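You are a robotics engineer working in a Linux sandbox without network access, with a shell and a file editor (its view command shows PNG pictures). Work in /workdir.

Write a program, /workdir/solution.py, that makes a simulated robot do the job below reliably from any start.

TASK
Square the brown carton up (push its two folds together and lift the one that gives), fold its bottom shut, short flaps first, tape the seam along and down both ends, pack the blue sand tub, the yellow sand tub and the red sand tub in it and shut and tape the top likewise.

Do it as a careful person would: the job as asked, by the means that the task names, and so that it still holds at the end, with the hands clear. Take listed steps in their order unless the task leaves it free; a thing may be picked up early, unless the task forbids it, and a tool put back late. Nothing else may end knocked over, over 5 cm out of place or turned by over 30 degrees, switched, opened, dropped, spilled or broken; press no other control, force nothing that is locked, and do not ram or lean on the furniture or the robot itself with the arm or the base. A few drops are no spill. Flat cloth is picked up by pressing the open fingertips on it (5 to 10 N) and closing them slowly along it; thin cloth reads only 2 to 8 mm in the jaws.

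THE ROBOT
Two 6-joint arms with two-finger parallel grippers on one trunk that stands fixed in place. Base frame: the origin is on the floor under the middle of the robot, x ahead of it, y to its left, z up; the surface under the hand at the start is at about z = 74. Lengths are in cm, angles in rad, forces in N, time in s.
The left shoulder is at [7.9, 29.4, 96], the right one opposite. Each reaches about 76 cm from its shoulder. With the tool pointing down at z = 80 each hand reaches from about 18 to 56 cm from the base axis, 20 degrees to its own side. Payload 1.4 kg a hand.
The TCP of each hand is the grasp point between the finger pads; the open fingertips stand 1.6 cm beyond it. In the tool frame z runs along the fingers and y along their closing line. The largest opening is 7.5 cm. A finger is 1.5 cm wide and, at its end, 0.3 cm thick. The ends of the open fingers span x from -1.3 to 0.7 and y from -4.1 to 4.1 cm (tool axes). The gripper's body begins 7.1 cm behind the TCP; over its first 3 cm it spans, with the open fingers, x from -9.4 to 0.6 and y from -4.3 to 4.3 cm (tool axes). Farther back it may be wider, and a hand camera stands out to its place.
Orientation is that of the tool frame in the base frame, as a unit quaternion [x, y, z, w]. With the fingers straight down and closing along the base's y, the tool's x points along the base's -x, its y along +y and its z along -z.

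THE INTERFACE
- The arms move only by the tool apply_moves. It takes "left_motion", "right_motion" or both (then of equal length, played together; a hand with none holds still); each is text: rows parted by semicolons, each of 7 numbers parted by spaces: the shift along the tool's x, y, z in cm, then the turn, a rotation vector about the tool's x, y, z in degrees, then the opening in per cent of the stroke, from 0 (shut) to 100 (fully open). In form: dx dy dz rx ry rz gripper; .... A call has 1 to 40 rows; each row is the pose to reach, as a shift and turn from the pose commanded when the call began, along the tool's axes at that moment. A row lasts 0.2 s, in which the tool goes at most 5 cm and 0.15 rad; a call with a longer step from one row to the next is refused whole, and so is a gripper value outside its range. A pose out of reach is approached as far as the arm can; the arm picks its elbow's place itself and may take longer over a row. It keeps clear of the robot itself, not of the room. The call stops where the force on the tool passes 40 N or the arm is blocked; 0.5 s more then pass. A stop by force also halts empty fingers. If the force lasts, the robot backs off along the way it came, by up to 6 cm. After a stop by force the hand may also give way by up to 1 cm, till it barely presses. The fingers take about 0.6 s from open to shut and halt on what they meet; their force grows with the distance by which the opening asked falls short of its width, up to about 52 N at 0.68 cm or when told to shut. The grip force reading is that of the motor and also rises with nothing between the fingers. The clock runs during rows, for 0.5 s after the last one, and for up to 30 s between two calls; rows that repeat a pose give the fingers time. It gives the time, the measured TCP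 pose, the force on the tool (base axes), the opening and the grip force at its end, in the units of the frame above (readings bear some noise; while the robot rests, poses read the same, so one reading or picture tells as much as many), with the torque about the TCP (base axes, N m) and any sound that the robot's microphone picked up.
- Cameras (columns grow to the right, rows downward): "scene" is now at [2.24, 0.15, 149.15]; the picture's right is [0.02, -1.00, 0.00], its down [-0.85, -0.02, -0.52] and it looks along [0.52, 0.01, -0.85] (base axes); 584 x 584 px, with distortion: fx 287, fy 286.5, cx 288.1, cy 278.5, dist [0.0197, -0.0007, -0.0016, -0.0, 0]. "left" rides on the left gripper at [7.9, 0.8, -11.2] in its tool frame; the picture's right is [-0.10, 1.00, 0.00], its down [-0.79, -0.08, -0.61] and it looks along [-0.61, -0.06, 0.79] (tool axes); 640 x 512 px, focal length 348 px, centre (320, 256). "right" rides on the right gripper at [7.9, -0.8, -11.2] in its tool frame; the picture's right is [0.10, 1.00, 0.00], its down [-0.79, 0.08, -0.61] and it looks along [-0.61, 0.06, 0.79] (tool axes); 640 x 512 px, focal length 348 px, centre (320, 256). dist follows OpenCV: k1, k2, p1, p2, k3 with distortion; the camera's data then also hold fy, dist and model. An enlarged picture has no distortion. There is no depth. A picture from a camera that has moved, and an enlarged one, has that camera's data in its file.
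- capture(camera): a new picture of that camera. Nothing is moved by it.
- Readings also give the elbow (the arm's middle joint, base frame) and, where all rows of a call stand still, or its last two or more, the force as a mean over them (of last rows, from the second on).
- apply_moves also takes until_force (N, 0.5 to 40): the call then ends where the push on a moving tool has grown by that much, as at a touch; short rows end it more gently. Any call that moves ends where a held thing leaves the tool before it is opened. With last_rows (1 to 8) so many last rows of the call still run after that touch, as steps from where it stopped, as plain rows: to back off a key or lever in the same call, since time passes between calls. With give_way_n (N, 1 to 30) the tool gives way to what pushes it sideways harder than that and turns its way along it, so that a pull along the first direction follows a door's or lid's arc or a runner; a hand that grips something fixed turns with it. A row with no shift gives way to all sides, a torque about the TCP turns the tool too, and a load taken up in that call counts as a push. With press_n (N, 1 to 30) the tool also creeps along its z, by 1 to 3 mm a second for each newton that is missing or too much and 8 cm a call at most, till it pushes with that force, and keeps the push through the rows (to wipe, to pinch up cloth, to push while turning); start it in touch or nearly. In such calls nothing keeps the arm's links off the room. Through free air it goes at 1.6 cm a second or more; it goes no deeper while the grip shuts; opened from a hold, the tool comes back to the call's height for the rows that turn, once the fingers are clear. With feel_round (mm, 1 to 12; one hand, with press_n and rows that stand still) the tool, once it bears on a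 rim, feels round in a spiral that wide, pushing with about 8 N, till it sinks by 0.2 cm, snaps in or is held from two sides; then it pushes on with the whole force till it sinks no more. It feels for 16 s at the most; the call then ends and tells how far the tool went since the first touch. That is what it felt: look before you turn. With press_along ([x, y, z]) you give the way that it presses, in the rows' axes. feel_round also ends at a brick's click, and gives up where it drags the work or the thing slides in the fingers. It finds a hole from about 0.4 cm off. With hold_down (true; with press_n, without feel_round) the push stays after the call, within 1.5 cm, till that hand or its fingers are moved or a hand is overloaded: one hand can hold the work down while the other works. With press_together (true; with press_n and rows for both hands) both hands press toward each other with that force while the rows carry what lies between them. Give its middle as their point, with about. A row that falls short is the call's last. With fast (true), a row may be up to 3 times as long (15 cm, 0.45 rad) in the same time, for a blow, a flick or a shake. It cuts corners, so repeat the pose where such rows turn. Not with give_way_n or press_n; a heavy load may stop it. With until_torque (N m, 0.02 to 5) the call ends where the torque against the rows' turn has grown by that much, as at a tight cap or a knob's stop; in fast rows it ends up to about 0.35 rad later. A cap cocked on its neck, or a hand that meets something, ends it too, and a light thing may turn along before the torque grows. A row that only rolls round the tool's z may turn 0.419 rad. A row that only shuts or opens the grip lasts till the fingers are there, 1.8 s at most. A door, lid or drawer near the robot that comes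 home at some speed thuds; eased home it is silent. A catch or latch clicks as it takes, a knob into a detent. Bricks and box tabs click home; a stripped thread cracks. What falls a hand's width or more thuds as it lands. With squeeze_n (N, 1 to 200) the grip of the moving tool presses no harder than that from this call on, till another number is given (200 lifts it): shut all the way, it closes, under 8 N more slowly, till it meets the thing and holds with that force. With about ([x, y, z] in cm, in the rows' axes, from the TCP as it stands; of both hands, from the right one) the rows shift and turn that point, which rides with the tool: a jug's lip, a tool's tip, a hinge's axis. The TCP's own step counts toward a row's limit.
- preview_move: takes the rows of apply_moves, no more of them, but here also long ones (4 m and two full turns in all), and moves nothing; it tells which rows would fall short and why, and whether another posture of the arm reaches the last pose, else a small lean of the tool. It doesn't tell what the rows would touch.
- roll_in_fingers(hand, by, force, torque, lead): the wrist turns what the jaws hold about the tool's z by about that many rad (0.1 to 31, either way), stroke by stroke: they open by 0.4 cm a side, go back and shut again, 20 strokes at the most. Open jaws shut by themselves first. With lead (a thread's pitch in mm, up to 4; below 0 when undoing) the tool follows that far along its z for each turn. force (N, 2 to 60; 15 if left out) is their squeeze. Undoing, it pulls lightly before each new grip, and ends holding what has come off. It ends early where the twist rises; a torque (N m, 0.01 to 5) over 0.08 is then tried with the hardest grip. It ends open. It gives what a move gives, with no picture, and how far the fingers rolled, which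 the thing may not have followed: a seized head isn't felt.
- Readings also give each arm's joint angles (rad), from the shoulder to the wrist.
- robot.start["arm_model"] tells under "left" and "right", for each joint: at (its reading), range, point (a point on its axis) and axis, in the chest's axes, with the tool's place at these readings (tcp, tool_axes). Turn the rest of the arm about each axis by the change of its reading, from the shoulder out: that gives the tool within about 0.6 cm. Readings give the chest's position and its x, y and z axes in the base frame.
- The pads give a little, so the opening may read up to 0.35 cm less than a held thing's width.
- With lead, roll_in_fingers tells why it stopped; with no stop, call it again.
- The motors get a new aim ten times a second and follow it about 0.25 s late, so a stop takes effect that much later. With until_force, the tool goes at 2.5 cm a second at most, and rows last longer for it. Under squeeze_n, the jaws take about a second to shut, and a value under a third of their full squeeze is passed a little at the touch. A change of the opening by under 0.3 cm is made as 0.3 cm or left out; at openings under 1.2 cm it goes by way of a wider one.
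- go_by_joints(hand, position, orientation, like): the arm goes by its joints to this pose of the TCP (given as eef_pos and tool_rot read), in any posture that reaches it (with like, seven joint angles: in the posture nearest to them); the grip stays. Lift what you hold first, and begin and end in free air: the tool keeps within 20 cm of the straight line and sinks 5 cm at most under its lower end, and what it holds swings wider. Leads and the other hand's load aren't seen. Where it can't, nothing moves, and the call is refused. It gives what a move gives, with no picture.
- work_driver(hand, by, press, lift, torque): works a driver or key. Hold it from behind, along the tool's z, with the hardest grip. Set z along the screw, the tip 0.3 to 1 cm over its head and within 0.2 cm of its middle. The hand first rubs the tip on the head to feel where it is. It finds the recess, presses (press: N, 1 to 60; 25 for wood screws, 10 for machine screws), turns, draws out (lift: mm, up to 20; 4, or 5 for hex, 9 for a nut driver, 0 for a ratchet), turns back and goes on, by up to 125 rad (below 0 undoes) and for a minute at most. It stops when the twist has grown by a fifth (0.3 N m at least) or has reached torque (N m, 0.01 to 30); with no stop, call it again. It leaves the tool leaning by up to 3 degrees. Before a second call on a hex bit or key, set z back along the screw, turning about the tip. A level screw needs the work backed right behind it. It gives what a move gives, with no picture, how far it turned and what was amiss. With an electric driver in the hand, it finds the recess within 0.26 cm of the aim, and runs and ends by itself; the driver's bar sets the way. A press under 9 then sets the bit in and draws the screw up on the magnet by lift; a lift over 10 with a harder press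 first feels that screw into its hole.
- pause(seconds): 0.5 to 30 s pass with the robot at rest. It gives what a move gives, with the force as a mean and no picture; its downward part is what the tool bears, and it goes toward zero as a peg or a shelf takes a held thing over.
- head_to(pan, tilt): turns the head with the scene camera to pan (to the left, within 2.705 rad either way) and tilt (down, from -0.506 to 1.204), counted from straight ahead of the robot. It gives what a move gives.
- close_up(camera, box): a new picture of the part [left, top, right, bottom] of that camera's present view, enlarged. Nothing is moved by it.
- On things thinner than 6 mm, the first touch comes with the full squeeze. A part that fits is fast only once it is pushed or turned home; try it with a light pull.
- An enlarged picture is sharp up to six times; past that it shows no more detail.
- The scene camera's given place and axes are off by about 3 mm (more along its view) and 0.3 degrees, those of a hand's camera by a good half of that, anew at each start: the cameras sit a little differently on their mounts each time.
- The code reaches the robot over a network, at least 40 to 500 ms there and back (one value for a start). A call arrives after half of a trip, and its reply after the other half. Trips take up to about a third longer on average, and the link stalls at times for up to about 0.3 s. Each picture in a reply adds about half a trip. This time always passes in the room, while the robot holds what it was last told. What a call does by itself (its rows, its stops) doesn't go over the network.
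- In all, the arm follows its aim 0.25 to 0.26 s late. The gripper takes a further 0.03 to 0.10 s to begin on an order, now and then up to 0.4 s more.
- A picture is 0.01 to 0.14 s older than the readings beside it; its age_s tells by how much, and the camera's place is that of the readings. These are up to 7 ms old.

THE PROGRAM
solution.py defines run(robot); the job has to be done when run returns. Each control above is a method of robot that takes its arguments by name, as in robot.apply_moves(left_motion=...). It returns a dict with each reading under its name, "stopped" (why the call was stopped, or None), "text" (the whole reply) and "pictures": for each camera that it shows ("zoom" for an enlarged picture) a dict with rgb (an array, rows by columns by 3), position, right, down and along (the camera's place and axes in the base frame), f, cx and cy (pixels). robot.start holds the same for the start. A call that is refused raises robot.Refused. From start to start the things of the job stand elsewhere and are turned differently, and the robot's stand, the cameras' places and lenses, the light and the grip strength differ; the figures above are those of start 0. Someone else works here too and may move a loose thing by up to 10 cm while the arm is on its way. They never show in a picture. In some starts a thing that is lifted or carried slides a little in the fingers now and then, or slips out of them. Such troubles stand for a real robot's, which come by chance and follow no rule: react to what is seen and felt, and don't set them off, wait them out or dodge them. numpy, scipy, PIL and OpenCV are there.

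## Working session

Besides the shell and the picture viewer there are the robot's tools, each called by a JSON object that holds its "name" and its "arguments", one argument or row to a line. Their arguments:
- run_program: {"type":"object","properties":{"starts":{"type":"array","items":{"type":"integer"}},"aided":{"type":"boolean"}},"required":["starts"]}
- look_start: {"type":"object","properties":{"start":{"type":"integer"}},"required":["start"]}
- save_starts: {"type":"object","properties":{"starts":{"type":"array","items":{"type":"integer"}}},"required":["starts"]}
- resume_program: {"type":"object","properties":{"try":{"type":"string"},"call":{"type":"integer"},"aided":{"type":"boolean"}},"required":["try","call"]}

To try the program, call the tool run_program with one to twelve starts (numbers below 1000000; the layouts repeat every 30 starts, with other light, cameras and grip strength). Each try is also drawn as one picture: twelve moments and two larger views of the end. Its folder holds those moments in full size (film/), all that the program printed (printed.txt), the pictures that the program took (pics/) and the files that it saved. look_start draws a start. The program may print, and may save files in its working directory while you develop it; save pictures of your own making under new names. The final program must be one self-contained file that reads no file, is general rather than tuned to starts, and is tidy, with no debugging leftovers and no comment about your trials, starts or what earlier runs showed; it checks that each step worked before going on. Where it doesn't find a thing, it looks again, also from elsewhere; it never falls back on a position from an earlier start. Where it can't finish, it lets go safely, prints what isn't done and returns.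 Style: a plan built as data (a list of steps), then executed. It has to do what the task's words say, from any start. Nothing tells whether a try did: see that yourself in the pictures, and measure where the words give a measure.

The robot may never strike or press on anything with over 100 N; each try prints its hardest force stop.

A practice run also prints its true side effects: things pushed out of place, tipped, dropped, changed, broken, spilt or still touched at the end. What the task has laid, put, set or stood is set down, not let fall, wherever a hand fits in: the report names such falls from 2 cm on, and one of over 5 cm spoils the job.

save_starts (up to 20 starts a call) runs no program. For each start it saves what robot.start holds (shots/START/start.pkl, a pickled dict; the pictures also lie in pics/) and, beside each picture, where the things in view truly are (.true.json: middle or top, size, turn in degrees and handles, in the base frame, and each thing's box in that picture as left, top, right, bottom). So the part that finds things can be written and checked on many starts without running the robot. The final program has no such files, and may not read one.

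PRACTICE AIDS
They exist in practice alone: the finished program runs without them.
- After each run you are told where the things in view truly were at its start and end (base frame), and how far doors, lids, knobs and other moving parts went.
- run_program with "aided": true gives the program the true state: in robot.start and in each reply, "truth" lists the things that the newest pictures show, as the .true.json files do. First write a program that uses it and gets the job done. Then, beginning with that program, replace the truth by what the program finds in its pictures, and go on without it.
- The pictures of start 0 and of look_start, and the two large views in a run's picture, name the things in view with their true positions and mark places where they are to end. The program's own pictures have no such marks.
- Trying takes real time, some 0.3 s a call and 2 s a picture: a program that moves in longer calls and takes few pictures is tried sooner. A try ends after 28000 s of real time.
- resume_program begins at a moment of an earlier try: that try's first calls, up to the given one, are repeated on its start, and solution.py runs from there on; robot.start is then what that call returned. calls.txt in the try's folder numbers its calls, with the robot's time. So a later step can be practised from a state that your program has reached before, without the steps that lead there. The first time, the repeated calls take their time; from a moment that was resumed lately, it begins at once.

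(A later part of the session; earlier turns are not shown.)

```bash
cd /workdir && cat src/b_things.py src/d_carton.py
```

```text
# ---------------------------------------------------------------- the things

HALF_LENGTH, HALF_WIDTH, HALF_HEIGHT, FLAP, BOARD = 11.0, 7.5, 5.05, 7.5, 0.35
END, SIDE = HALF_LENGTH + BOARD, HALF_WIDTH + BOARD


class Box(namedtuple('Box', 'centre yaw')):
    """The squared carton. s runs along its seam to the left, n across it away from the robot."""

    @property
    def s(self):
        return toward(self.yaw)

    @property
    def n(self):
        return toward(self.yaw - 90)

    @property
    def rim(self):
        return self.centre + HALF_HEIGHT * Z

    def block(self, above, near=SIDE, far=SIDE):
        """The room that it takes, with flaps that stand so high above its rim."""
        top = self.rim[2] + above
        return Block(level(self.centre + (far - near) / 2 * self.n, (top + TABLE) / 2), self.yaw,
                     vec(END, (near + far) / 2, (top - TABLE) / 2))


Gun = namedtuple('Gun', 'hub yaw')
Gun.__doc__ = "The tape gun lying on its side: the middle of its roll, and the heading from its handle to its head."

# Places on the gun, from the middle of its roll: toward its head, to its left, and up.
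HANDLE = vec(-10.5, -1.8, -0.3)
ROLLER = vec(10.4, -6.1, 0)
GUN_MIDDLE = vec(-1, -1, 0)
GUN_WEIGHT = 4.5
GUN_HEIGHT = TABLE + 2.9
ROLLER_RADIUS = 1.2
GUN_BALLS = np.array([[3.9 * cos(a), 3.9 * sin(a), z, 1.8] for a in range(0, 360, 36) for z in (-1.4, 1.4)] + [[0, 0, 0, 3.4]]
                     + [[f, -1.8, 0, 1.9] for f in (-8, -11, -14, -17.5)] + [[*ROLLER, 2.7], [6.5, -4, 0, 2.8]])


def gun_block(gun):
    return Block(level(gun.hub + turn(Z, gun.yaw) @ vec(-3.8, -0.95, 0), GUN_HEIGHT), gun.yaw, vec(15.4, 6.4, 2.9))


# ---------------------------------------------------------------- handling the carton

PARKING = dict(left=Way(vec(22, 42, 97), lean(35, 20)), right=Way(vec(20, -50, 97), lean(-45, 10)))


def park(job, *hands):
    """Take the hands out of the scene camera's view of the work."""
    for hand in hands or HANDS:
        arm = job.rig.arms[hand]
        arm.point = TIP
        if norm(arm.goal() - PARKING[hand].p) > 1:
            job.rig.travel(arm, PARKING[hand])


def square(job):
    """Hold the flat carton down, push its right fold toward the left one and lift it.

    The creases spring back, so the walls are taken well past upright.
    """
    rig = job.rig
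    flat = see_flat(job)
    O, s, n = flat.centre, flat.s, flat.n
    rig.blocks['carton'] = Block(O - 7.5 * s, flat.yaw, vec(18.5, 12.6, 1.3))
    R_left = turn(s, -38) @ lean(flat.yaw - 180, 25)
    R_right = turn(n, 40) @ turn(s, -27) @ lean(flat.yaw - 90)
    rig.left.point, rig.right.point = vec(0.7, 0, 1.6), vec(0, -3.75, 1.6)
    pin, fold = O - 1.5 * s - 14.5 * n, O - 27.2 * s - 1.5 * n
    rig.travel(rig.left, Way(pin + 6 * Z, R_left, 0))
    rig.travel(rig.right, Way(fold + 6 * Z, R_right, 100))
    rig.move(left=Way(pin - 0.5 * Z), right=Way(fold - 0.3 * Z), step=1.5)
    pin = level(pin, rig.left.at()[2])
    rig.move(left=Way(pin + 0.7 * Z), step=1.5)
    pin = pin + 2.6 * n
    rig.move(left=[Way(pin - 1.4 * n + 0.3 * Z), Way(pin + 0.25 * Z), Way(pin + 0.7 * n - 0.9 * Z)], step=0.5)
    pin = rig.left.at()
    rig.move(left=Way(pin, force=n - 10 * Z))
    rig.move(right=Way(fold + 1.7 * s + 0.3 * Z, force=4 * s), step=0.7)
    angles()  #DEV
    if (rig.right.at() - rig.right.goal()) @ s > 1.2:
        raise Trouble('the flat carton slid from under the left finger')
    hinge = O - HALF_LENGTH * s + 0.5 * Z - 1.5 * n
    rig.right.point = vec(0, -3.75, 1.2)

    def arc(angle, radius, push):
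        out = sin(angle) * Z - cos(angle) * s
        R = R_right @ turn(Y, 15 * np.clip((angle - 70) / 50, 0, 1))
        return Way(hinge + radius * out, R, force=-push * out * max(0, 1 - angle / 90))

    rig.move(right=[arc(a, 14.5, 4) for a in range(5, 91, 5)] + [arc(a, 13.5, 4) for a in range(95, 138, 6)], step=1.5)
    angles()  #DEV
    rig.wait(6)
    rig.move(right=[arc(a, 13.5, 0) for a in range(130, 65, -10)])
    rig.move(left=[Way(force=NO_PUSH), Way(pin - 5 * n + 6 * Z)], right=Way(rig.right.goal() + 4 * Z - 4 * s))
    rig.blocks['carton'] = Block(O, flat.yaw, vec(12.5, 12.6, 15.8))
    park(job)


def stand(job, foot):
    """Pinch the upper flap of the lying carton and tumble it onto its far end, which juts out by foot."""
    rig, arm = job.rig, job.rig.right
    box = see_box(job)
    rig.blocks['carton'] = Block(level(box.centre, TABLE), box.yaw, vec(12, 12.6, 15.8))
    hinge = box.centre - HALF_HEIGHT * box.n + (HALF_WIDTH + BOARD / 2) * Z
    arm.point = TCP

    def pinch(hinge, tilt, yaw, grip=None):
        R = lean(yaw - 90, tilt, 90)
        return Way(hinge - 5.5 * R[:, 2] - 5 * toward(yaw), R, grip)

    take = pinch(hinge, 60, box.yaw)
    before = hinge - 6 * box.n - 5 * box.s + Z
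    rig.travel(arm, Way(before - 3.5 * box.n + 3 * Z, take.R, 100))
    rig.move(right=[Way(before), take], step=2)
    rig.move(right=Way(grip=0), hold=1)
    pivot = job.bench - SIDE * X

    def tumbled(angle):
        return pivot + turn(Y, angle) @ vec(-2 * HALF_HEIGHT - foot, 0, HALF_WIDTH + SIDE + BOARD / 2)

    rig.move(right=[pinch(hinge + 6 * Z, 60, box.yaw), pinch(tumbled(55) + 3 * Z - 2 * X, 20, 90)], step=2)
    rig.move(right=[pinch(tumbled(a) - 0.3 * Z - 2 * X, tilt, 90) for a, tilt in ((55, 20), (65, 20), (75, 20), (83, 22), (90, 25))]
             + [pinch(tumbled(90), 25, 90)], step=1.5)
    rig.move(right=Way(grip=60), hold=1)
    rig.move(right=Way(arm.goal() - 6 * arm.aim[1][:, 2]))
    rig.blocks['carton'] = Box(job.bench + (HALF_HEIGHT + foot) * Z, 90).block(FLAP)
    park(job, 'right')


def on_flap(box, inward, angle, radius, off):
    """A point on the flap that folds toward inward: so far from its crease, and so far off its outer face."""
    long = abs(inward @ box.n) > 0.5
    crease = box.rim - (HALF_WIDTH + BOARD / 2) * inward if long else box.rim - BOARD * Z - (HALF_LENGTH + BOARD / 2) * inward
    return crease + radius * (sin(angle) * inward + cos(angle) * Z) + off * (sin(angle) * Z - cos(angle) * inward)


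def folding_push(inward, angle, radius, stiffness, lag=0):
    """The push that a crease of this stiffness (N m / rad) takes; it yields from about 52 degrees on."""
    size = stiffness * math.radians(np.clip(angle, 0, 52)) / radius * 100
    return size * (cos(angle - lag) * inward - sin(angle - lag) * Z)


def pinch_near_flap(box, along, tilt, angle, radius=6.0, grip=0, force=NO_PUSH):
    """The left hand's place on the near long flap."""
    return Way(on_flap(box, box.n, angle, radius, 0) + along * box.s, turn(box.s, angle) @ lean(box.yaw - 180, tilt), grip, force)


def spread(job):
    """Bend both long flaps outward, so that the short ones can pass between them."""
    rig = job.rig
    box = see_box(job)
    rig.blocks['carton'] = box.block(FLAP)
    s, n = box.s, box.n
    rig.left.point, rig.right.point = TCP, TIP
    R_right = lean(box.yaw - 35, 38)

    def pinch(angle, radius=6.0, grip=0, stiffness=0.0):
        return pinch_near_flap(box, 6.5, 55, angle, radius, grip, folding_push(-n, -angle, radius, stiffness))

    def tip(angle, radius=6.0, stiffness=0.0):
        return Way(on_flap(box, -n, angle, radius, -0.6) + 4.5 * s, R_right, 0, folding_push(n, -angle, radius, stiffness))

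    rig.travel(rig.left, pinch(-10, 12, 50))
    rig.move(left=[pinch(0, 9, 50), pinch(0, 6, 50), pinch(0)], hold=1, step=2)
    rig.travel(rig.right, tip(20, 11))
    rig.move(right=tip(22, 6.5), step=2.5)
    sweep = range(10, -36, -5)
    rig.move(left=[pinch(min(0, a), stiffness=0.45) for a in sweep], right=[tip(a, stiffness=0.5) for a in sweep], step=1, hold=6)
    angles()  #DEV
    rig.move(left=[pinch(-20), pinch(-8), pinch(-8)], right=[tip(-20), tip(20), tip(20, 10.5)], step=2)
    rig.move(left=[pinch(-8, 6, 50), pinch(-8, 6, 50), pinch(-10, 11, 50)], step=2)
    rig.blocks['carton'] = box.block(FLAP, SIDE + 1.5, SIDE + 1.5)
    park(job)


def fold_short_flaps(job, deepest=140):
    """Push both short flaps in at once, well past shut, so that they stay down."""
    rig = job.rig
    box = see_box(job)
    rig.blocks['carton'] = box.block(FLAP, SIDE + 1.5, SIDE + 1.5)
    inward = dict(left=-box.s, right=box.s)
    first = dict(left=lean(box.yaw - 155, 42), right=lean(box.yaw - 35, 40))
    last = dict(left=lean(box.yaw - 135, 40), right=lean(box.yaw - 45, 28))

    def tips(*poses):
        return {hand: [Way(on_flap(box, inward[hand], angle, radius, 0.8), blend(first[hand], last[hand], np.clip((angle - 50) / 60, 0, 1)),
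                           0, folding_push(inward[hand], angle, radius, stiffness, 12)) for angle, radius, stiffness in poses]
                for hand in HANDS}

    for hand, (way,) in tips((-15, 11, 0)).items():
        rig.arms[hand].point = TIP
        rig.travel(rig.arms[hand], way)
    rig.move(**tips((-20, 6.6, 0)))
    DEV['top'] = box.centre[2] < 83  #DEV
    rig.follow(**tips(*[(a, 6.0, 0.4) for a in range(0, deepest + 1, 10)]))
    angles()  #DEV
    rig.wait(10)
    rig.move(**tips((110, 6.2, 0.2), (85, 6.2, 0), (30, 7, 0), (10, 10, 0)))
    park(job)


def tuck(job):
    """Hold both short flaps down with one open hand, and start the long flaps over them."""
    rig = job.rig
    box = see_box(job)
    rig.blocks['carton'] = box.block(FLAP, SIDE + 1.5, SIDE + 1.5)
    s, n = box.s, box.n
    pinch = partial(pinch_near_flap, box, 8.5, 78)
    rig.left.point = TCP
    rig.travel(rig.left, pinch(-10, 12, 50))
    rig.move(left=[pinch(-8, 9, 50), pinch(-8, 6, 50), pinch(-8), pinch(-8), pinch(3)], step=2)
    R = lean(box.yaw, 26, 90)
    rig.right.point = TIP + 3.9 * np.sign(R[:, 1] @ s) * Y
    spot = box.rim + 5.2 * s - 1.6 * n - 1.2 * Z
    rig.travel(rig.right, Way(spot + 14 * Z - 5 * s + 2 * n, R, 100))
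    rig.move(right=[Way(spot + 7 * Z - 2 * s), Way(spot + 3.5 * Z), Way(spot, force=-5 * Z)], step=1.5)
    angles(); rig.zoom(box.rim, 18)  #DEV
    rig.move(left=pinch(30, force=2 * n - 2 * Z), swing=0.06)
    angles()  #DEV
    rig.move(right=[Way(spot + 3 * Z, force=NO_PUSH), Way(spot + 7 * Z - 2 * s + 0.5 * n), Way(spot + 14 * Z - 5 * s + 2 * n)], step=2)
    angles()  #DEV
    R = lean(box.yaw - 37, 56, 55)

    def tip(angle, radius=6.2, stiffness=0.6):
        return Way(on_flap(box, -n, angle, radius, 0.7) - s, R, 0, folding_push(-n, angle, radius, stiffness, 15))

    rig.right.point = TIP
    rig.travel(rig.right, tip(-18, 11.5))
    rig.move(right=tip(-24, 6.5))
    DEV['top'] = box.centre[2] < 83  #DEV
    angles_ = range(-10, 68, 11)
    rig.follow([pinch(max(30, a), force=-tip(a).force @ n * n - 3 * Z) for a in angles_], [tip(a) for a in angles_])
    rig.wait(8)
    rig.move(left=[pinch(45), pinch(35), pinch(35)], right=[tip(45, 6.2, 0.2), tip(15, 7, 0), tip(5, 11, 0)])
    rig.move(left=[pinch(33, 6, 45), pinch(33, 6, 45), pinch(28, 11, 45)], step=2)
    rig.blocks['carton'] = box.block(6.5)
    park(job)


def fold_long_flaps(job, begin=-10):
    """Push both long flaps in at once and keep them shut till their creases have set."""
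    rig = job.rig
    box = see_box(job)
    rig.blocks['carton'] = box.block(FLAP, SIDE + 1.5, SIDE + 1.5)
    inward = dict(left=box.n, right=-box.n)
    R = dict(left=lean(box.yaw - 140, 56, -55), right=lean(box.yaw - 37, 56, 55))

    def tip(hand, angle, radius=6.2, stiffness=0.66):
        return Way(on_flap(box, inward[hand], angle, radius, 0.7) + 5 * box.s, R[hand], 0,
                   folding_push(inward[hand], angle, radius, stiffness, 15))

    outside = dict(left=begin - 25, right=begin - 14)
    for hand in HANDS:
        rig.arms[hand].point = TIP
        rig.travel(rig.arms[hand], tip(hand, outside[hand] + 6, 11.5))
    rig.move(**{hand: tip(hand, outside[hand], 6.5) for hand in HANDS})
    DEV['top'] = box.centre[2] < 83  #DEV
    rig.follow(**{hand: [tip(hand, a) for a in (*range(begin, 91, 10), 93)] for hand in HANDS})
    angles()  #DEV
    rig.wait(12)
    rig.move(**{hand: [tip(hand, 70, 6.2, 0.3), tip(hand, 45, 6.2, 0), tip(hand, 20, 7.5, 0), tip(hand, 10, 11, 0)] for hand in HANDS})
    rig.blocks['carton'] = box.block(5.5)
    park(job)


TAPING_YAW = 131


def against_end(inward, n, splay, pitch):
    """Tool axes that put a finger's rough back on an end wall; the pitch is counted from straight down toward n."""
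    return frame(sin(splay) * inward + cos(splay) * (sin(pitch) * n - cos(pitch) * Z), np.cross(Z, n))


def carry(job, route, axes, squeeze):
    """Squeeze the carton's end walls between the two shut hands and take it along a route.

    The route lists the middle between the hands, the yaw and the hands' pitch; axes gives both tools' axes for these two.
    """
    rig = job.rig
    rig.left.point = rig.right.point = TIP

    walls = [END + 0.2, END + 0.2]

    def hands(middle, yaw, pitch, gap=0.0, push=0.0, back=0.0):
        return [Way(middle + (wall + gap) * out - back * R[:, 2], R, 0, -push * out)
                for wall, out, R in zip(walls, (toward(yaw), -toward(yaw)), axes(yaw, pitch))]

    def go(*poses, **pace):
        rig.move(*map(list, zip(*poses)), **pace)

    def away(middle, yaw, pitch):
        return hands(middle, yaw, np.clip(pitch, 15, 50), 2.5, 0, 5)

    for arm, way in zip(rig.arms.values(), away(*route[0])):
        rig.travel(arm, way)
    go(hands(*route[0], 2.5), hands(*route[0]), hands(*route[0], 0, squeeze), step=1.5, hold=2)
    walls[:] = [abs((arm.at() - route[0][0]) @ toward(route[0][1])) for arm in rig.arms.values()]
    go(hands(*route[0], 0, squeeze))
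    carton_fit(); rig.zoom(route[0][0], 22)  #DEV
    for a, b in zip(route, route[1:]):
        count = max(1, int(max(abs(b[1] - a[1]), abs(b[2] - a[2])) / 8))
        go(*[hands(*(x + (y - x) * k / count for x, y in zip(a, b)), 0, squeeze) for k in range(1, count + 1)], step=1.2, swing=0.08)
        carton_fit()  #DEV
    rig.zoom(route[-1][0], 22)  #DEV
    go(hands(*route[-1]), hands(*route[-1], 2.5), away(*route[-1]), step=2)


def swivel(job, spot, yaw, above):
    """Slide and turn the carton on the table."""
    def axes(yaw, pitch):
        s = toward(yaw)
        return lean(yaw - 170, 45, -90), turn(s, -pitch) @ frame(sin(9) * s - cos(9) * Z, toward(yaw - 90))

    box = see_box(job)
    job.rig.blocks['carton'] = box.block(above)
    goal = Box(level(spot, box.centre[2]), yaw)
    carry(job, [(b.centre - 3 * b.n + Z, b.yaw, np.interp(b.yaw, (90, TAPING_YAW), (35, 55))) for b in (box, goal)], axes, 5)
    job.rig.blocks['carton'] = goal.block(above)
    park(job)


def turn_for_taping(job):
    """Turn the carton so that the arms work on opposite sides of its seam."""
    swivel(job, job.taping, TAPING_YAW, 5.5)


def turn_back(job):
    swivel(job, job.bench + 2 * X, 90, 0.5)


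def lay_down(job):
    """Tilt the taped carton onto its far edge, draw that edge nearer, and ease the carton over onto a long wall."""
    def axes(yaw, pitch):
        s, n = toward(yaw), toward(yaw - 90)
        return against_end(-s, n, 50, pitch), against_end(s, n, 35, pitch)

    def tilted(edge, yaw, angle, press=0.0):
        lever = turn(toward(yaw), angle) @ ((HALF_HEIGHT + FLAP - 1) * Z - (SIDE + 3) * toward(yaw - 90))
        return edge + lever - press * Z, yaw, 58 - 0.35 * angle

    box = see_box(job)
    job.rig.blocks['carton'] = box.block(0.5)
    goal = vec(max(51, job.bench[0] + 1), job.bench[1], TABLE)
    first, last = level(box.centre + SIDE * box.n, TABLE), goal - 7 * X
    carry(job, [tilted(first, box.yaw, 0), tilted(first, box.yaw, 18), tilted(last, 90, 22)]
          + [tilted(last, 90, angle, 0.7) for angle in (35, 48, 60, 72)] + [(goal - X + (SIDE + 3.3) * Z, 90, 35)], axes, 5)
    job.rig.blocks['carton'] = Block(goal, 90, vec(12, 12.6, 15.8))
    park(job)
```

```bash
cd /workdir && cat src/e_pack.py src/e_tape.py
```

```text
# ---------------------------------------------------------------- packing

COLOURS = ('blue', 'yellow', 'red')
TUB_RADIUS, TUB_HEIGHT = 2.6, 4.2
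PAD = vec(-0.5, 0, 0.4)
BELOW_LID = 1.0

# The hand is nearly as long as the carton's opening, so it leans for the two outer places.
Slot = namedtuple('Slot', 'along across azimuth tilt')
SLOTS = dict(blue=Slot(0.1, 0.4, 0, 0), yellow=Slot(6.7, -1, 0, 38), red=Slot(-6.7, -1.2, -165, 38))


def tub_block(lid):
    return Block(lid - TUB_HEIGHT / 2 * Z, 0, vec(2.4, 2.4, TUB_HEIGHT / 2))


def at_tub(lid, R, above=0.0, grip=None):
    return Way(lid + (above - BELOW_LID) * Z, R, grip)


def tub_grasp(job, arm, colour, lid, tilt):
    """The best tool axes with this tilt for a tub whose lid is at this place, and their merit (below 0: unfit)."""
    blocks = [block for name, block in job.rig.blocks.items() if name not in (colour, 'tray', 'table')]
    bearing = heading(lid - arm.points[0])

    def merit(R):
        q, margin = arm.solve(at_tub(lid, R).p - R @ PAD, R)
        if margin < 0.15:
            return -1
        margin = min(margin, arm.ik(at_tub(lid, R, 6).p - R @ PAD, R, q)[1])
        balls = arm.balls(q, 100)
        return min((margin - 0.15) * 8, min(block.gap(balls).min() for block in blocks) - 0.3, 3)

    options = [lean(bearing + off, tilt) for off in (0, 20, -20, 40, -40, 60, -60, 80, -80)]
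    merits = [merit(R) for R in options]
    return options[int(np.argmax(merits))], max(merits)


def take_tub(job, arm, colour, lid, R):
    rig = job.rig
    arm.point = PAD
    rig.travel(arm, at_tub(lid, R, 6, 100))
    if norm(see_tub(job, colour) - lid) > 1:
        raise Trouble('the %s tub has been moved' % colour)
    rig.move(**{arm.name: at_tub(lid, R)}, step=1.5)
    rig.move(**{arm.name: Way(grip=0)}, hold=2)
    del rig.blocks[colour]
    arm.weight, arm.weight_at = 1.0, PAD
    arm.held = np.array([[*(PAD - (TUB_HEIGHT / 2 - BELOW_LID) * R[2]), 3.1]])
    rig.move(**{arm.name: at_tub(lid, R, 6)}, step=1.5)


def let_go(job, arm, grip):
    arm.weight, arm.held = 0.0, arm.held[:0]
    job.rig.move(**{arm.name: Way(grip=grip)}, hold=2)


def pass_tub(job, colour, lid):
    """Have the left hand put a tub where the right hand can take it."""
    rig = job.rig
    tray = rig.blocks['tray']
    others = [block for name, block in rig.blocks.items() if name not in (colour, 'tray', 'table')]
    places = []
    for x in np.arange(job.edge + 4.5, 52, 2):
        for y in np.arange(-10, 11, 2):
            ball = np.array([[x, y, TABLE, TUB_RADIUS]])
            inside = np.abs((ball[0, :3] - tray.centre) @ turn(Z, tray.yaw))[:2].max() < tray.half[0] - 4.5
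            room = min(block.gap(ball).min() for block in others)
            if (inside or tray.gap(ball)[0] > 1.2) and room > 2:
                places.append((0.5 * min(room, 7) - 0.2 * norm(ball[0, :2] - (38, 0)), vec(x, y, TABLE + TUB_HEIGHT + 0.4 * inside)))
    takes = [(tilt, *tub_grasp(job, rig.left, colour, lid, tilt)) for tilt in (20, 35, 5)]
    best = 0, None
    for _, place in sorted(places, key=lambda p: -p[0])[:12]:
        right = tub_grasp(job, rig.right, colour, place, SLOTS[colour].tilt)[1]
        for tilt, take, merit in takes:
            if min(right, merit) > best[0]:
                put, other = tub_grasp(job, rig.left, colour, place, tilt)
                if min(right, merit, other) > best[0]:
                    best = min(right, merit, other), (take, place, put)
        if best[0] > 1.5:
            break
    if best[1] is None:
        raise Trouble('there is no place to pass the %s tub' % colour)
    take, place, put = best[1]
    log('   pass', colour, f1(lid), f1(place), best[0])  #DEV
    take_tub(job, rig.left, colour, lid, take)
    rig.travel(rig.left, at_tub(place, put, 5))
    rig.move(left=at_tub(place, put, -0.2), step=1)
    let_go(job, rig.left, 100)
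    rig.move(left=at_tub(place, put, 6))
    rig.blocks[colour] = tub_block(place)
    park(job, 'left')


def pack(job, colour):
    """Set a tub down in the carton."""
    rig, arm, slot = job.rig, job.rig.right, SLOTS[colour]
    box = see_box(job)
    rig.blocks['carton'] = box.block(FLAP, SIDE + 1.5, SIDE + 1.5)
    lid = see_tub(job, colour)
    rig.blocks[colour] = tub_block(lid)
    R, merit = tub_grasp(job, arm, colour, lid, slot.tilt)
    log('   direct', colour, merit)  #DEV
    if merit < 1:
        pass_tub(job, colour, lid)
        lid = see_tub(job, colour)
        R, merit = tub_grasp(job, arm, colour, lid, slot.tilt)
    take_tub(job, arm, colour, lid, R)

    def inside(height, shift=0.0, forward=0, grip=None):
        place = level(box.centre + (slot.along + shift) * box.s + slot.across * box.n, TABLE + 2 * BOARD + TUB_HEIGHT)
        return at_tub(place, turn(box.s, -forward) @ lean(box.yaw + slot.azimuth, slot.tilt), height, grip)

    aside = 0 if slot.tilt else 1
    way = [inside(20, -2.3 * aside - 0.4 * slot.along, 15), inside(14, -2.3 * aside, 8), inside(6.3, -2.3 * aside),
           inside(5.3, 0.4 * aside), inside(2.5, 0.4 * aside)]
    rig.travel(arm, way[0])
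    rig.move(right=way[1:], step=1.5)
    rig.move(right=inside(-0.3), step=0.8)
    rig.zoom(box.rim, 18); carton_fit()  #DEV
    let_go(job, arm, 88)
    rig.move(right=way[::-1], step=2)
    park(job, 'right')
    log('   TUB', TRUTH.get(colour + ' sand tub'))  #DEV


# ---------------------------------------------------------------- the tape gun

def handle_grasp(tilt, reverse):
    """Tool axes in the gun's own axes. Only the reversed grasp can bring the roller to both ends of the carton."""
    return frame(vec(sin(tilt), 0, -cos(tilt)), -Y if reverse else Y)


CARRYING, TAPING = handle_grasp(25, False), handle_grasp(15, True)


def at_handle(gun, grasp, above=0.0, back=0.0, grip=None):
    R = turn(Z, gun.yaw) @ grasp
    return Way(gun.hub + turn(Z, gun.yaw) @ HANDLE + above * Z - back * R[:, 2], R, grip)


def take_gun(job, grasp):
    rig, arm = job.rig, job.rig.right
    gun = see_gun(job)
    rig.blocks['gun'] = gun_block(gun)
    arm.point = TCP
    rig.travel(arm, at_handle(gun, grasp, 0, 7, 70))
    rig.move(right=at_handle(gun, grasp), step=2)
    rig.move(right=Way(grip=0), hold=2)
    del rig.blocks['gun']
    arm.weight, arm.weight_at = GUN_WEIGHT, (GUN_MIDDLE - HANDLE) @ grasp
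    arm.held = np.c_[(GUN_BALLS[:, :3] - HANDLE) @ grasp, GUN_BALLS[:, 3]]
    rig.move(right=at_handle(gun, grasp, 4), step=1)


def lay_gun(job, gun, grasp):
    rig, arm = job.rig, job.rig.right
    arm.point = TCP
    rig.travel(arm, at_handle(gun, grasp, 4))
    rig.move(right=at_handle(gun, grasp, 0.3), step=1)
    arm.weight, arm.held = 0.0, arm.held[:0]
    rig.move(right=at_handle(gun, grasp), step=1)
    rig.move(right=Way(grip=70), hold=2)
    rig.move(right=at_handle(gun, grasp, 0, 7))
    job.gun = gun
    rig.blocks['gun'] = gun_block(gun)


def ready_gun(job):
    """Turn the gun on the table, so that it can be taken the other way round."""
    take_gun(job, CARRYING)
    lay_gun(job, job.gun_rest, CARRYING)
    park(job, 'right')


def return_gun(job):
    take_gun(job, CARRYING)
    lay_gun(job, job.gun_home, CARRYING)
    park(job, 'right')


def pick_up_gun(job):
    job.box = see_box(job)
    job.rig.blocks['carton'] = job.box.block(5.5)
    take_gun(job, TAPING)


def put_down_gun(job):
    lay_gun(job, job.gun_rest, TAPING)
    park(job)


# ---------------------------------------------------------------- taping

TAIL = 6.5
FAR_TILT = -55
WALL_PUSH, TOP_PUSH = 3.8, 6.0


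class Seam:
    """Places for the roller: so far along the seam from its right end, and so high over the shut flaps."""

    def __init__(self, job):
        self.rig, self.arm = job.rig, job.rig.right
        self.s, self.n = job.box.s, job.box.n
        self.corner = job.box.rim + BOARD * Z - END * self.s
        self.arm.point = (ROLLER - HANDLE) @ TAPING

    def way(self, along, up, tilt=0, ahead=0.0, down=0.0):
        head, left = sin(tilt) * self.s - cos(tilt) * Z, -sin(tilt) * Z - cos(tilt) * self.s
        R = np.column_stack([head, left, np.cross(head, left)]) @ TAPING
        return Way(self.corner + along * self.s + up * Z, R, 0, ahead * self.s - down * Z)

    def roller(self):
        offset = self.arm.at() - self.corner
        return offset @ self.s, offset[2]

    def go(self, *places, step=1.5):
        DEV['quiet'] = 1  #DEV
        self.rig.move(right=[self.way(*place) for place in places], step=step)
        DEV['quiet'] = 0; log('t%.0f' % DEV['time'], f1(places[-1]), '-> s %.2f z %.2f n %.2f' % (*self.roller(), (self.arm.at() - self.corner) @ self.n), self.rig.sounds[-30:].replace('heard: ', ''))  #DEV
        return self.roller()


def hold_flaps(job):
    """Press both long flaps shut with the left hand's two fingertips."""
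    rig, box = job.rig, job.box
    spot = box.rim + 4.5 * box.s
    rig.left.point = TIP
    rig.travel(rig.left, Way(spot + 9 * Z, lean(box.yaw - 180, 47), 75))
    rig.move(left=[Way(spot + 4.3 * Z), Way(spot + 2.5 * Z, None, 55, -6 * Z), Way(spot + 0.6 * Z, None, 40, -13 * Z)], step=1)
    angles()  #DEV
    job.box = see_box(job)
    rig.blocks['carton'] = job.box.block(0.5)


def start_strip(job):
    """Stick the tape to the right end wall, and roll it up over the edge and onto the flaps."""
    seam = Seam(job)
    job.rig.travel(seam.arm, seam.way(-5, -TAIL + 1))
    job.rig.zoom(seam.corner, 20); gun_truth(job, seam)  #DEV
    wall = seam.go((-3, -TAIL), (-ROLLER_RADIUS - 0.6, -TAIL, 0, 2.5))[0]
    wall = seam.go((wall, -TAIL, 0, WALL_PUSH))[0]
    along, up = seam.go((wall, -2, 0, WALL_PUSH), step=1)
    for height in np.arange(-1.5, 3, 0.4):
        along, up = seam.go((wall, height, 0, WALL_PUSH))
        if along > wall + 0.8:
            break
    along, up = seam.go((max(along, wall + 2), height + 0.8, 0, 0, TOP_PUSH))
    seam.go((wall + 8.5, up, 0, 0.5, TOP_PUSH), step=1)
    job.wall = wall
    job.rig.zoom(job.box.rim, 20); angles()  #DEV


def anchor(job):
    """Move the left hand out of the gun's way, and hold the carton down by its far side."""
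    rig, box = job.rig, job.box
    arm = rig.left
    rig.move(left=[Way(force=NO_PUSH), Way(arm.goal() + 3 * Z + 2 * box.s, None, 0)])
    spot = box.rim + 6.5 * box.s + 6.2 * box.n
    rig.travel(arm, Way(spot + 3.5 * Z, lean(box.yaw - 221, 68, -35), 0))
    rig.move(left=Way(spot), step=1.5)
    rig.move(left=Way(arm.at(), force=-12 * Z))
    angles()  #DEV


def end_strip(job):
    """Roll the tape on over the left edge and down the left end wall, and tear it off."""
    seam = Seam(job)
    begin, up = seam.roller()
    edge = job.wall + ROLLER_RADIUS + 2 * END
    for t in (1 / 3, 2 / 3, 1):
        up = seam.go((begin + t * (edge - 3 - begin), up, t * FAR_TILT, 0.3, TOP_PUSH), step=1)[1]
    top = up
    job.rig.zoom(job.box.rim, 20); angles(); gun_truth(job, seam); mark(job, 'anchor_edge')  #DEV
    for ahead in np.arange(edge - 2.5, edge + 4, 0.5):
        along, up = seam.go((ahead, top, FAR_TILT, 0, 4.5))
        if up < top - 0.8:
            break
    wall = seam.go((along, min(up, top - 2), FAR_TILT, -2.5, 0))[0]
    wall = seam.go((wall, min(up, top - 2), FAR_TILT, -WALL_PUSH, 0))[0]
    low = top - ROLLER_RADIUS - TAIL
    seam.go((wall, low, FAR_TILT, -WALL_PUSH), step=1)
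    job.rig.zoom(job.box.rim, 20); angles(); gun_truth(job, seam)  #DEV
    job.rig.heard()
    for tilt in (-46, -41, -38, -35):
        seam.go((wall, low, tilt, -WALL_PUSH))
        if 'snap' in job.rig.heard():
            break
    seam.go((wall, low, FAR_TILT), (wall + 3, low + 1, FAR_TILT), (wall + 3, top + 2, FAR_TILT))
    job.rig.move(left=[Way(force=NO_PUSH), Way(job.rig.left.goal() + 2 * Z), Way(job.rig.left.goal() + 3 * Z + 3 * seam.n)])
    park(job, 'left')
```

```bash
cd /workdir && cat src/dev.py src/t_truth.py src/z_dev.py tmp/e.py; cat dev/mk.sh dev/z.sh dev/corners.sh
```

```text
# ---------------------------------------------------------------- DEV
import pickle, os, sys, traceback
LOG = open('log.txt', 'a', buffering=1) if __name__ != 'lib' else sys.stdout
TRUTH = {}
DEV = dict(quiet=0, time=0, margin=9)
CAL28 = dict(left=[0.2,0.1,-0.2,6.8,-0.5,0.6,2.3,0,-0.6], right=[0.5,-0.3,1.3,1.6,1.3,-3,1,-0.1,0.3])


def log(*a):
    print(*a, file=LOG)


def dev_start(start):
    if 'arm_model' not in start:
        start = dict(start, arm_model=ARM0)
        start.setdefault('chest position', [0, 0, 96])
    return start


def dev_read(rig, r):
    DEV['time'] = r.get('time', DEV['time']); DEV['rig'] = rig
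    for x in r.get('truth') or []:
        TRUTH[x['name']] = x


def dev_row(arm, q, margin):
    if margin < DEV['margin']:
        DEV['margin'] = margin; DEV['margin_q'] = (arm.name[0], np.round(q, 2).tolist(), f1(arm.fk(q)[0]))


def f1(v):
    return '(' + ' '.join('%.1f' % x for x in v) + ')'


def dev_moved(rig, part, r):
    extra = [l for l in r['text'].split('\n') if l and not l.startswith(('time', 'left_', 'right_', 'chest', 'head', 'left joints', 'right joints', 'truth'))]
    if not DEV['quiet'] or r['stopped'] or any(not e.startswith('heard') for e in extra):
        log('t%.0f' % r['time'], *['%s %s e%s%s w%.1f' % (a.name[0], f1(a.goal()), f1(a.at() - a.goal()), ' F' + f1(a.force) + 'lag' + f1(a.command[0] - a.chain(a.q)[0]) if a.force.any() else '', a.width) for a in part], r['stopped'] or '', *extra)


def dev_follow(m, e):
    if not DEV.get('dry'):
        log('   F', ' '.join('%.0f' % TRUTH.get('brown carton %s %s flap' % (w, 'top' if DEV.get('top') else 'bottom'), {}).get('now', -99) for w in ('left', 'right', 'back', 'front')), 'miss', f1(m[0]), f1(m[1]), 'extra', f1(e[0]), f1(e[1]))


def angles():
    ab = lambda n: ''.join(w[0].upper() if w == 'back' else w[0] for w in n.split()[2:])
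    c = TRUTH.get('brown carton', {})
    log('   ANG', ' '.join('%s=%.0f' % (ab(n), t['now']) for n, t in sorted(TRUTH.items()) if 'now' in t), c.get('centre'), c.get('yaw'), c.get('tilt'))


def mark(job, name):
    rig = job.rig
    log('MARK', name, DEV['time'])
    st = dict(job={k: v for k, v in job.__dict__.items() if k != 'rig'}, blocks=rig.blocks, truth=TRUTH,
              arms={h: {k: getattr(a, k) for k in 'dq dp point weight weight_at held command aim grip force q'.split()} for h, a in rig.arms.items()})
    def plain(x):
        if isinstance(x, dict): return {k: plain(v) for k, v in x.items()}
        if isinstance(x, View): return None
        if isinstance(x, tuple) and hasattr(x, '_fields'): return ('NT', type(x).__name__, [plain(v) for v in x])
        if isinstance(x, list): return [plain(v) for v in x]
        return x
    with open('state_%s.pkl' % name, 'wb') as f:
        pickle.dump((DEV['time'], pickle.dumps(plain(st))), f)


def resume(job):
    if 'RESUME' not in globals():
        return None
    def rich(x):
        if isinstance(x, dict): return {k: rich(v) for k, v in x.items()}
        if isinstance(x, tuple) and len(x) == 3 and isinstance(x[0], str) and x[0] == 'NT': return globals()[x[1]](*[rich(v) for v in x[2]])
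        if isinstance(x, list): return [rich(v) for v in x]
        return x
    st = rich(pickle.loads(RESUME))
    job.__dict__.update(st['job']); job.rig.blocks = st['blocks']
    for h, d in st['arms'].items():
        job.rig.arms[h].__dict__.update(d)
    if len(job.rig.right.held) > 5: job.rig.right.held = np.c_[(GUN_BALLS[:, :3] - HANDLE) @ TAPING, GUN_BALLS[:, 3]]
    job.rig.look()
    return RESUME_AT


ARM0 = {'left': {'at': [0.32498, 0.30177, 0.0, 1.58598, 1.25926, 1.56957, 0.32655], 'range': [[-2.58309, 3.01942], [-1.53589, 2.05949], [0.0, 0.0], [0.03491, 3.05433], [-1.53589, 1.53589], [0.03491, 3.10669], [-2.05949, 2.05949]], 'point': [[6.0, 30.0, -4.09], [7.89, 29.36, 0.0], [7.89, 29.36, 0.0], [15.33, 26.85, 25.21], [39.16, 18.82, 23.27], [42.87, 17.58, 15.85], [39.11, 18.84, 12.34]], 'axis': [[0.0, 0.0, -1.0], [0.3194, 0.9476, 0.0], [0.0, 0.0, 0.0], [0.3194, 0.9476, 0.0], [0.3194, 0.9476, 0.0], [0.9476, -0.3193, -0.0055], [0.0055, -0.0006, 1.0]], 'slides': [False, False, False, False, False, False, False], 'tcp': [34.63, 18.84, -0.74], 'tool_axes': [[-1.0, -0.0014, 0.0055], [-0.0014, 1.0, 0.0006], [-0.0055, 0.0006, -1.0]]}, 'right': {'at': [0.59376, 0.36722, 0.0, 1.49767, 1.27531, 1.56678, 0.59446], 'range': [[-2.58309, 3.01942], [-1.53589, 2.05949], [0.0, 0.0], [0.03491, 3.05433], [-1.53589, 1.53589], [0.03491, 3.10669], [-2.05949, 2.05949]], 'point': [[6.0, -30.0, -4.09], [7.66, -28.88, 0.0], [7.66, -28.88, 0.0], [15.51, -23.58, 24.64], [36.39, -9.48, 23.28], [39.67, -7.27, 15.89], [36.39, -9.47, 12.35]], 'axis': [[0.0, 0.0, 1.0], [-0.5595, 0.8288, 0.0], [0.0, 0.0, 0.0], [-0.5595, 0.8288, 0.0], [-0.5595, 0.8288, 0.0], [-0.8288, -0.5595, -0.0015], [-0.001, 0.0042, -1.0]], 'slides': [False, False, False, False, False, False, False], 'tcp': [31.98, -9.41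, -0.74], 'tool_axes': [[-1.0, 0.0007, 0.001], [0.0007, 1.0, 0.0042], [-0.001, 0.0042, -1.0]]}}


def carton_parts(x, now):
    R = Rotation.from_rotvec(x[3:6]).as_matrix(); u, w, m = R[:, 0], R[:, 1], R[:, 2]
    d, e = cos(x[6]) * u + sin(x[6]) * m, -sin(x[6]) * u + cos(x[6]) * m
    out = {}
    for name, c, inward, h, ax in (('front', -7.5 * d, m, 5.05, u), ('back', 7.5 * d, -m, 5.05, u), ('left', -11 * u, -e, 4.7, d), ('right', 11 * u, e, 4.7, d)):
        c = x[:3] + c - 0.175 * inward
        out['brown carton' + ('' if name == 'front' else ' %s wall' % name)] = (c, None if name == 'front' else w)
        for end, k in (('top', 1), ('bottom', -1)):
            n = 'brown carton %s %s flap' % (name, end); f = now.get(n, 0)
            out[n] = (c + k * (h + 3.75 * cos(f)) * w + 3.75 * sin(f) * inward, ax)
    return out


def carton_truth(job):
    for k in [k for k in TRUTH if 'carton' in k]: del TRUTH[k]
    job.rig.look()
    view = job.rig.zoom(job.rig.blocks['carton'].centre if 'carton' in job.rig.blocks else vec(50, -22, 74), 24)
    x, now = carton_fit()
    angles()
    pickle.dump((view.__dict__, x, now, {h: a.balls(a.q) for h, a in job.rig.arms.items()}), open('box_%04d.pkl' % DEV['time'], 'wb'))
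    R = Rotation.from_rotvec(x[3:6]).as_matrix()
    return x[:3], heading(R[:, 0] * np.sign(R[1, 0])), x[6]


def carton_fit():
    if DEV.get('dry'): return
    T = {k: t for k, t in TRUTH.items() if 'carton' in k and 'centre' in t}
    now = {k: t['now'] for k, t in T.items() if 'now' in t}
    def res(x):
        P = carton_parts(x, now); r = [0.003 * (x[6] - 90)]
        for k, t in T.items():
            r += list(P[k][0] - t['centre'])
            if 'axis' in t: r += list(10 * np.cross(P[k][1], t['axis']))
            if k.endswith('wall'): r.append(0.3 * (x[6] - (180 - t['now'] if 'back' in k else t['now'])))
        return r
    c0 = np.mean([t['centre'] for t in T.values()], 0)
    fit = min((least_squares(res, np.r_[c0, rotvec(turn(Z, yaw) @ turn(X, p)), 60]) for p in (0, -90, 180, 90) for yaw in (-90,)), key=lambda f: f.cost)
    x = fit.x; R = Rotation.from_rotvec(x[3:6]).as_matrix()
    s = R[:, 0] * np.sign(R[1, 0])
    log('   CARTON', f1(x[:3]), 'yaw %.0f roll %.0f' % (heading(s), math.degrees(math.asin(s[2]))), 'pitch %.0f' % math.degrees(math.atan2(R[:, 1] @ toward(heading(s) - 90), R[2, 1])), 'a %.0f' % x[6], 'cost %.2f' % fit.cost, len(T))
    return x, now


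def see_flat(job):
    C, yaw, a = carton_truth(job)
    return Box(level(C + 7.5 * toward(yaw), TABLE), yaw)


def see_box(job):
    C, yaw, a = carton_truth(job)
    return Box(C, yaw)


def see_gun(job):
    job.rig.look()
    t = TRUTH['red tape gun']
    return Gun(vec(*t['centre']) + turn(Z, t['yaw']) @ vec(3.8, 0.95, 0), t['yaw'])


def see_tub(job, colour):
    job.rig.look()
    return vec(*TRUTH[colour + ' sand tub']['foot_top_z'])[1] * Z + level(TRUTH[colour + ' sand tub']['centre'], 0)


def see_room(job):
    job.rig.look()
    t = [t for n, t in TRUTH.items() if 'shirt' in n][0]
    return round((t['centre'][0] - 17) / 5) * 5.0, Block(level(TRUTH['order tray']['centre'], TABLE), TRUTH['order tray']['yaw'], vec(9.5, 9.5, 1.2))


def free_spot(job, x, y, yaw, length, width):
    """The place nearest to (x, y), to the right of the tray, where an outline of these half sizes is clear of it."""
    corners = [(a, b, 0) for a in np.linspace(-length, length, 13) for b in np.linspace(-width, width, 13)] @ turn(Z, yaw).T
    while job.rig.blocks['tray'].gap(np.c_[corners + (x, y, TABLE), np.zeros(len(corners))]).min() < 1.2:
        y -= 0.25
    return vec(x, y, TABLE)


def survey(job):
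    rig = job.rig
    for h, a in rig.arms.items():
        a.dq, a.dp = np.radians(CAL28[h][:6]), vec(*CAL28[h][6:9])
        rig.settle(a)
    job.edge, rig.blocks['tray'] = see_room(job)
    for c in COLOURS:
        rig.blocks[c] = tub_block(see_tub(job, c))
    rig.blocks['table'] = Block(vec(job.edge + 50, 0, TABLE - 10), 0, vec(50, 120, 10))
    rig.blocks['back'] = Block(vec(job.edge + 58, 0, TABLE), 0, vec(20, 120, 60))
    park(job)
    rig.face(-0.35, 0.95)
    job.gun_home = job.gun = see_gun(job)
    rig.blocks['gun'] = gun_block(job.gun)
    spots(job)


def spots(job):
    home = job.gun_home.hub
    y = max(-20.5, home[1] + 27.5)
    job.flat = Box(free_spot(job, max(52, job.edge + 16), max(-19, home[1] + 35), 90, 11.4, 12.6), 90)
    job.bench = free_spot(job, max(46, job.edge + 10), y, 90, END, SIDE + 1.5)
    job.taping = free_spot(job, max(48, job.edge + 11), y, TAPING_YAW, END, SIDE)
    job.gun_rest = Gun(vec(max(53, job.edge + 14), job.taping[1] - 24, GUN_HEIGHT), 52)
    log('SPOTS', f1(job.flat.centre), f1(job.bench), f1(job.taping))


def gun_truth(job, seam):
    t = TRUTH.get('red tape gun')
    if t and not DEV.get('dry'):
        p, R = seam.arm.fk(seam.arm.q)
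        c = p + R @ ((vec(-3.8, -0.95, 0) - HANDLE) @ TAPING)
        e = vec(*t['centre']) - c
        log('   GUN true-model s %.1f n %.1f z %.1f' % (e @ seam.s, e @ seam.n, e[2]), t.get('yaw'), t.get('tilt'))


class Job:
    def __init__(self, robot):
        self.rig = Rig(robot)


def run(robot):
    job = Job(robot)
    at = resume(job)
    names = [n for n, f in STEPS]
    try:
        for n, f in STEPS[names.index(at) + 1 if at in names else 0:]:
            log('==', n)
            try: f(job)
            except Trouble as e:
                if 'moved' not in str(e): raise
                log('RETRY', e); park(job); f(job)
            mark(job, n)
            if n == STOP: break
    except Trouble as e:
        log('TROUBLE', e, [(f.name, f.lineno) for f in traceback.extract_tb(e.__traceback__)][1:])
        if DEV.get('dry'): raise
    try:
        job.rig.look(); angles(); job.rig.zoom(job.bench + 8 * Z, 24)
    except Exception as e:
        log(repr(e))
from functools import partial
def pack_blue(job):
    for c in COLOURS:
        if c not in job.rig.blocks: job.rig.blocks[c] = tub_block(see_tub(job, c))
    job.rig.blocks['tray'] = job.rig.blocks['tray']._replace(half=vec(9.5, 9.5, 1.2))
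    job.up = 1
    pack(job, 'blue')
def up(job):
    job.up = 1
    stand(job, BOARD)
STEPS = [('survey', survey), ('square', square), ('stand', partial(stand, foot=FLAP + 0.15)), ('spread', spread), ('short', fold_short_flaps), ('long', fold_long_flaps), ('turn', turn_for_taping),
         ('spots', spots), ('ready', ready_gun), ('gun', pick_up_gun), ('hold', hold_flaps), ('start', start_strip), ('anchor', anchor), ('end', end_strip), ('down', put_down_gun),
         ('back', turn_back), ('lay', lay_down), ('upright', up), ('spread2', spread), ('blue', pack_blue), ('yellow', partial(pack, colour='yellow')), ('red', partial(pack, colour='red')),
         ('short2', partial(fold_short_flaps, deepest=120)), ('tuck', tuck), ('long2', partial(fold_long_flaps, begin=30)), ('turn2', turn_for_taping), ('gun2', pick_up_gun), ('hold2', hold_flaps), ('start2', start_strip), ('anchor2', anchor), ('end2', end_strip), ('down2', put_down_gun), ('home', return_gun)]
STOP = None
#!/bin/bash
# usage: [R=018:mark] [N=lines] dev/mk.sh extra files...   (dev build + dry run)
cd /workdir; cat src/a_base.py src/dev.py src/b_things.py src/d_carton.py src/e_*.py src/t_truth.py src/z_dev.py "$@" > solution.py 2>/dev/null
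if [ -n "$R" ]; then python3 - "$R" <<'P'
import sys,glob,pickle
t,m=sys.argv[1].split(':')
d=sorted(glob.glob('runs/%s*'%t))[0]
tm,st=pickle.load(open('%s/state_%s.pkl'%(d,m),'rb'))
calls=[l.split() for l in open(d+'/calls.txt') if l.split() and l.split()[0].isdigit()]
c=[int(l[0]) for l in calls if float(l[1])<=tm+0.051][-1]
open('solution.py','a').write('\nRESUME = %r\nRESUME_AT = %r\n'%(st,m))
print('resume try',d[5:],'call',c)
P
fi
python3 -m py_compile solution.py
./py dev/dry.py 2>&1 | cut -c1-400 | tail -${N:-2}
#!/bin/bash
cd /workdir; D=$(ls -d runs/* | tail -1); echo $D; date; cut -c1-${2:-200} $D/log.txt | tail -${1:-80}
./py dev/mont.py tmp/m.png ${3:-4} ${4:-400} $D/pics/*zoom.png
#!/bin/bash
# dry-run solution.py (built without R) on the corner layouts
cd /workdir; printf '%s\n' ${@:-28 14 23 17 8 25 27 0} | xargs -P2 -I{} bash -c 'echo "L={}: $(L={} ./py dev/dry.py 2>&1 | grep -v "^t[0-9]\|^TROUBLE" | awk -f dev/corners.awk | tr "\n" " " | cut -c1-700)"'
```

```bash
cd /workdir && D=$(ls -d runs/058*); ls $D $D/pics | head -80; sed -n '/== hold2/,$p' $D/log.txt | cut -c1-200; tail -30 $D/printed.txt
```

```text
runs/058_start28:
box_0904.pkl
box_0968.pkl
box_1022.pkl
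box_1056.pkl
box_1078.pkl
calls.txt
film
film.png
log.txt
pics
printed.txt
solution.py
state_anchor2.pkl
state_anchor_edge.pkl
state_gun2.pkl
state_hold2.pkl
state_long2.pkl
state_start2.pkl
state_tuck.pkl
state_turn2.pkl

runs/058_start28/pics:
358_scene.json
358_scene.png
359_scene.json
359_scene.png
360_zoom.json
360_zoom.png
365_zoom.json
365_zoom.png
384_scene.json
384_scene.png
385_zoom.json
385_zoom.png
402_scene.json
402_scene.png
403_zoom.json
403_zoom.png
408_zoom.json
408_zoom.png
410_zoom.json
410_zoom.png
414_scene.json
414_scene.png
415_zoom.json
415_zoom.png
416_scene.json
416_scene.png
423_scene.json
423_scene.png
424_zoom.json
424_zoom.png
426_zoom.json
426_zoom.png
437_zoom.json
437_zoom.png
445_zoom.json
445_zoom.png
454_zoom.json
454_zoom.png
458_scene.json
458_scene.png
459_zoom.json
459_zoom.png
== hold2
t1074 l (45.7 -17.6 93.3) e(0.1 0.1 -0.0) w5.6 
t1078 l (45.7 -17.6 84.9) e(-0.6 0.2 -0.2) F(0.0 0.0 -13.0)lag(-4.1 5.7 -10.1) w3.0 
   ANG Btf=90 Bw=91 fbf=90 ftf=90 ltf=90 lw=89 rbf=90 rtf=90 rw=89 [54.6, -17.2, 79.2] -58.0 90
   CARTON (48.1 -21.4 79.2) yaw 122 roll 0 pitch 0 a 89 cost 0.03 10
   ANG Btf=90 Bw=91 fbf=90 ftf=90 ltf=90 lw=89 rbf=90 rtf=90 rw=89 [54.6, -17.2, 79.2] -58.0 90
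MARK hold2 1078.1
== start2
t1085 r (56.8 -35.2 79.1) e(-0.2 0.2 -0.1) w2.2 
   GUN true-model s -0.7 n 0.2 z 0.0 96.0 91
t1088 (-1.8 -6.5 0.0 2.5) -> s -0.29 z -6.46 n -0.35 
t1089 (-0.3 -6.5 0.0 3.8) -> s -0.07 z -6.43 n -0.02 rip
t1090 (-0.1 -2.0 0.0 3.8) -> s -0.07 z -2.35 n -0.13 ripsnap, rip
t1092 (-0.1 -1.5 0.0 3.8) -> s -0.04 z -1.96 n -0.10 ripsnap, rip
t1092 (-0.1 -1.1 0.0 3.8) -> s -0.07 z -1.44 n -0.09 ripsnap, rip
t1094 (-0.1 -0.7 0.0 3.8) -> s -0.07 z -1.06 n -0.02 ripsnap, rip
t1094 (-0.1 -0.3 0.0 3.8) -> s -0.04 z -0.63 n 0.01 ripsnap, rip
t1096 (-0.1 0.1 0.0 3.8) -> s 0.80 z 0.33 n 0.29  ripsnap, riprip
t1097 (1.9 0.9 0.0 0.0 6.0) -> s 2.39 z 0.54 n -0.27  ripsnap, riprip
t1100 (8.4 0.5 0.0 0.5 6.0) -> s 7.73 z 0.58 n 0.12  snap, ripriprip
   ANG Bbf=90 Btf=90 Bw=91 fbf=90 ftf=90 ltf=90 lw=89 rbf=90 rtf=90 rw=89 [54.6, -17.2, 79.2] -58.0 90
MARK start2 1099.5
== anchor2
t1102 l (44.6 -15.9 87.9) e(-0.0 -0.0 -0.1) w0.0 
t1105 l (49.9 -12.6 87.8) e(0.1 -0.1 0.2) w0.0 
t1107 l (50.0 -12.6 84.3) e(0.1 -0.3 1.1) w0.0 
t1109 l (50.0 -12.8 85.3) e(-0.0 0.0 -0.6) F(0.0 0.0 -12.0)lag(-1.5 2.6 -7.9) w0.0 
   ANG Bbf=90 Btf=90 Bw=91 fbf=90 ftf=90 ltf=90 lw=89 rbf=90 rtf=90 rw=89 [54.6, -17.2, 79.2] -58.0 90
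MARK anchor2 1109.0
== end2
t1111 (12.2 0.6 -18.3 0.3 6.0) -> s 12.24 z 0.33 n -0.18 ripriprip
t1112 (16.5 0.3 -36.7 0.3 6.0) -> s 16.65 z 0.11 n -0.33 ripriprip
t1114 (20.8 0.1 -55.0 0.3 6.0) -> s 20.57 z -0.00 n -0.36 ripriprip
   ANG Bbf=90 Btf=90 Bw=91 fbf=90 ftf=90 lbf=90 ltf=90 lw=89 rbf=90 rtf=90 rw=89 [54.6, -17.2, 79.2] -58.0 90
   GUN true-model s 0.0 n 0.3 z 0.7 -57.0 90
MARK anchor_edge 1114.3
t1116 (21.3 -0.0 -55.0 0.0 4.5) -> s 20.70 z 0.00 n -0.42 ripriprip
t1117 (21.8 -0.0 -55.0 0.0 4.5) -> s 21.25 z 0.00 n -0.35 ripriprip
t1118 (22.3 -0.0 -55.0 0.0 4.5) -> s 21.79 z -0.01 n -0.35 ripriprip
t1119 (22.8 -0.0 -55.0 0.0 4.5) -> s 22.26 z 0.03 n -0.32 ripriprip
t1120 (23.3 -0.0 -55.0 0.0 4.5) -> s 24.12 z -1.24 n -0.13 ripriprip
t1122 (24.1 -2.0 -55.0 -2.5 0.0) -> s 23.69 z -1.91 n -0.47 ripriprip
t1123 (23.7 -2.0 -55.0 -3.8 0.0) -> s 23.56 z -1.89 n -0.36 ripriprip
t1125 (23.6 -7.7 -55.0 -3.8) -> s 23.63 z -7.31 n -0.07 eard: riprip, snap, rip
   ANG Bbf=90 Btf=90 Bw=91 fbf=90 ftf=90 lbf=90 ltf=90 lw=89 rbf=90 rtf=90 rw=89 [54.6, -17.2, 79.2] -58.0 90
   GUN true-model s 0.5 n 0.4 z 0.5 -56.0 91
t1126 (23.6 -7.7 -46.0 -3.8) -> s 23.74 z -7.46 n 0.33 rip
t1127 (23.6 -7.7 -41.0 -3.8) -> s 23.81 z -7.36 n 0.48 snap
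t1130 r (40.1 -8.5 86.6) e(0.0 -0.2 -2.2) w2.2  right hand out of reach, approached as far as the arm can: row 12 (row 12: the arm would meet the other arm; short by 0.6 cm and 0.0 rad)
TROUBLE a move was stopped: out of reach [('end_strip', 1146), ('go', 1076), ('move', 295), ('play', 349)]
   ANG Bbf=90 Btf=90 Bw=91 fbf=90 ftf=90 lbf=90 ltf=90 lw=89 rbf=90 rtf=90 rw=89 [54.6, -17.2, 79.2] -58.0 90
```

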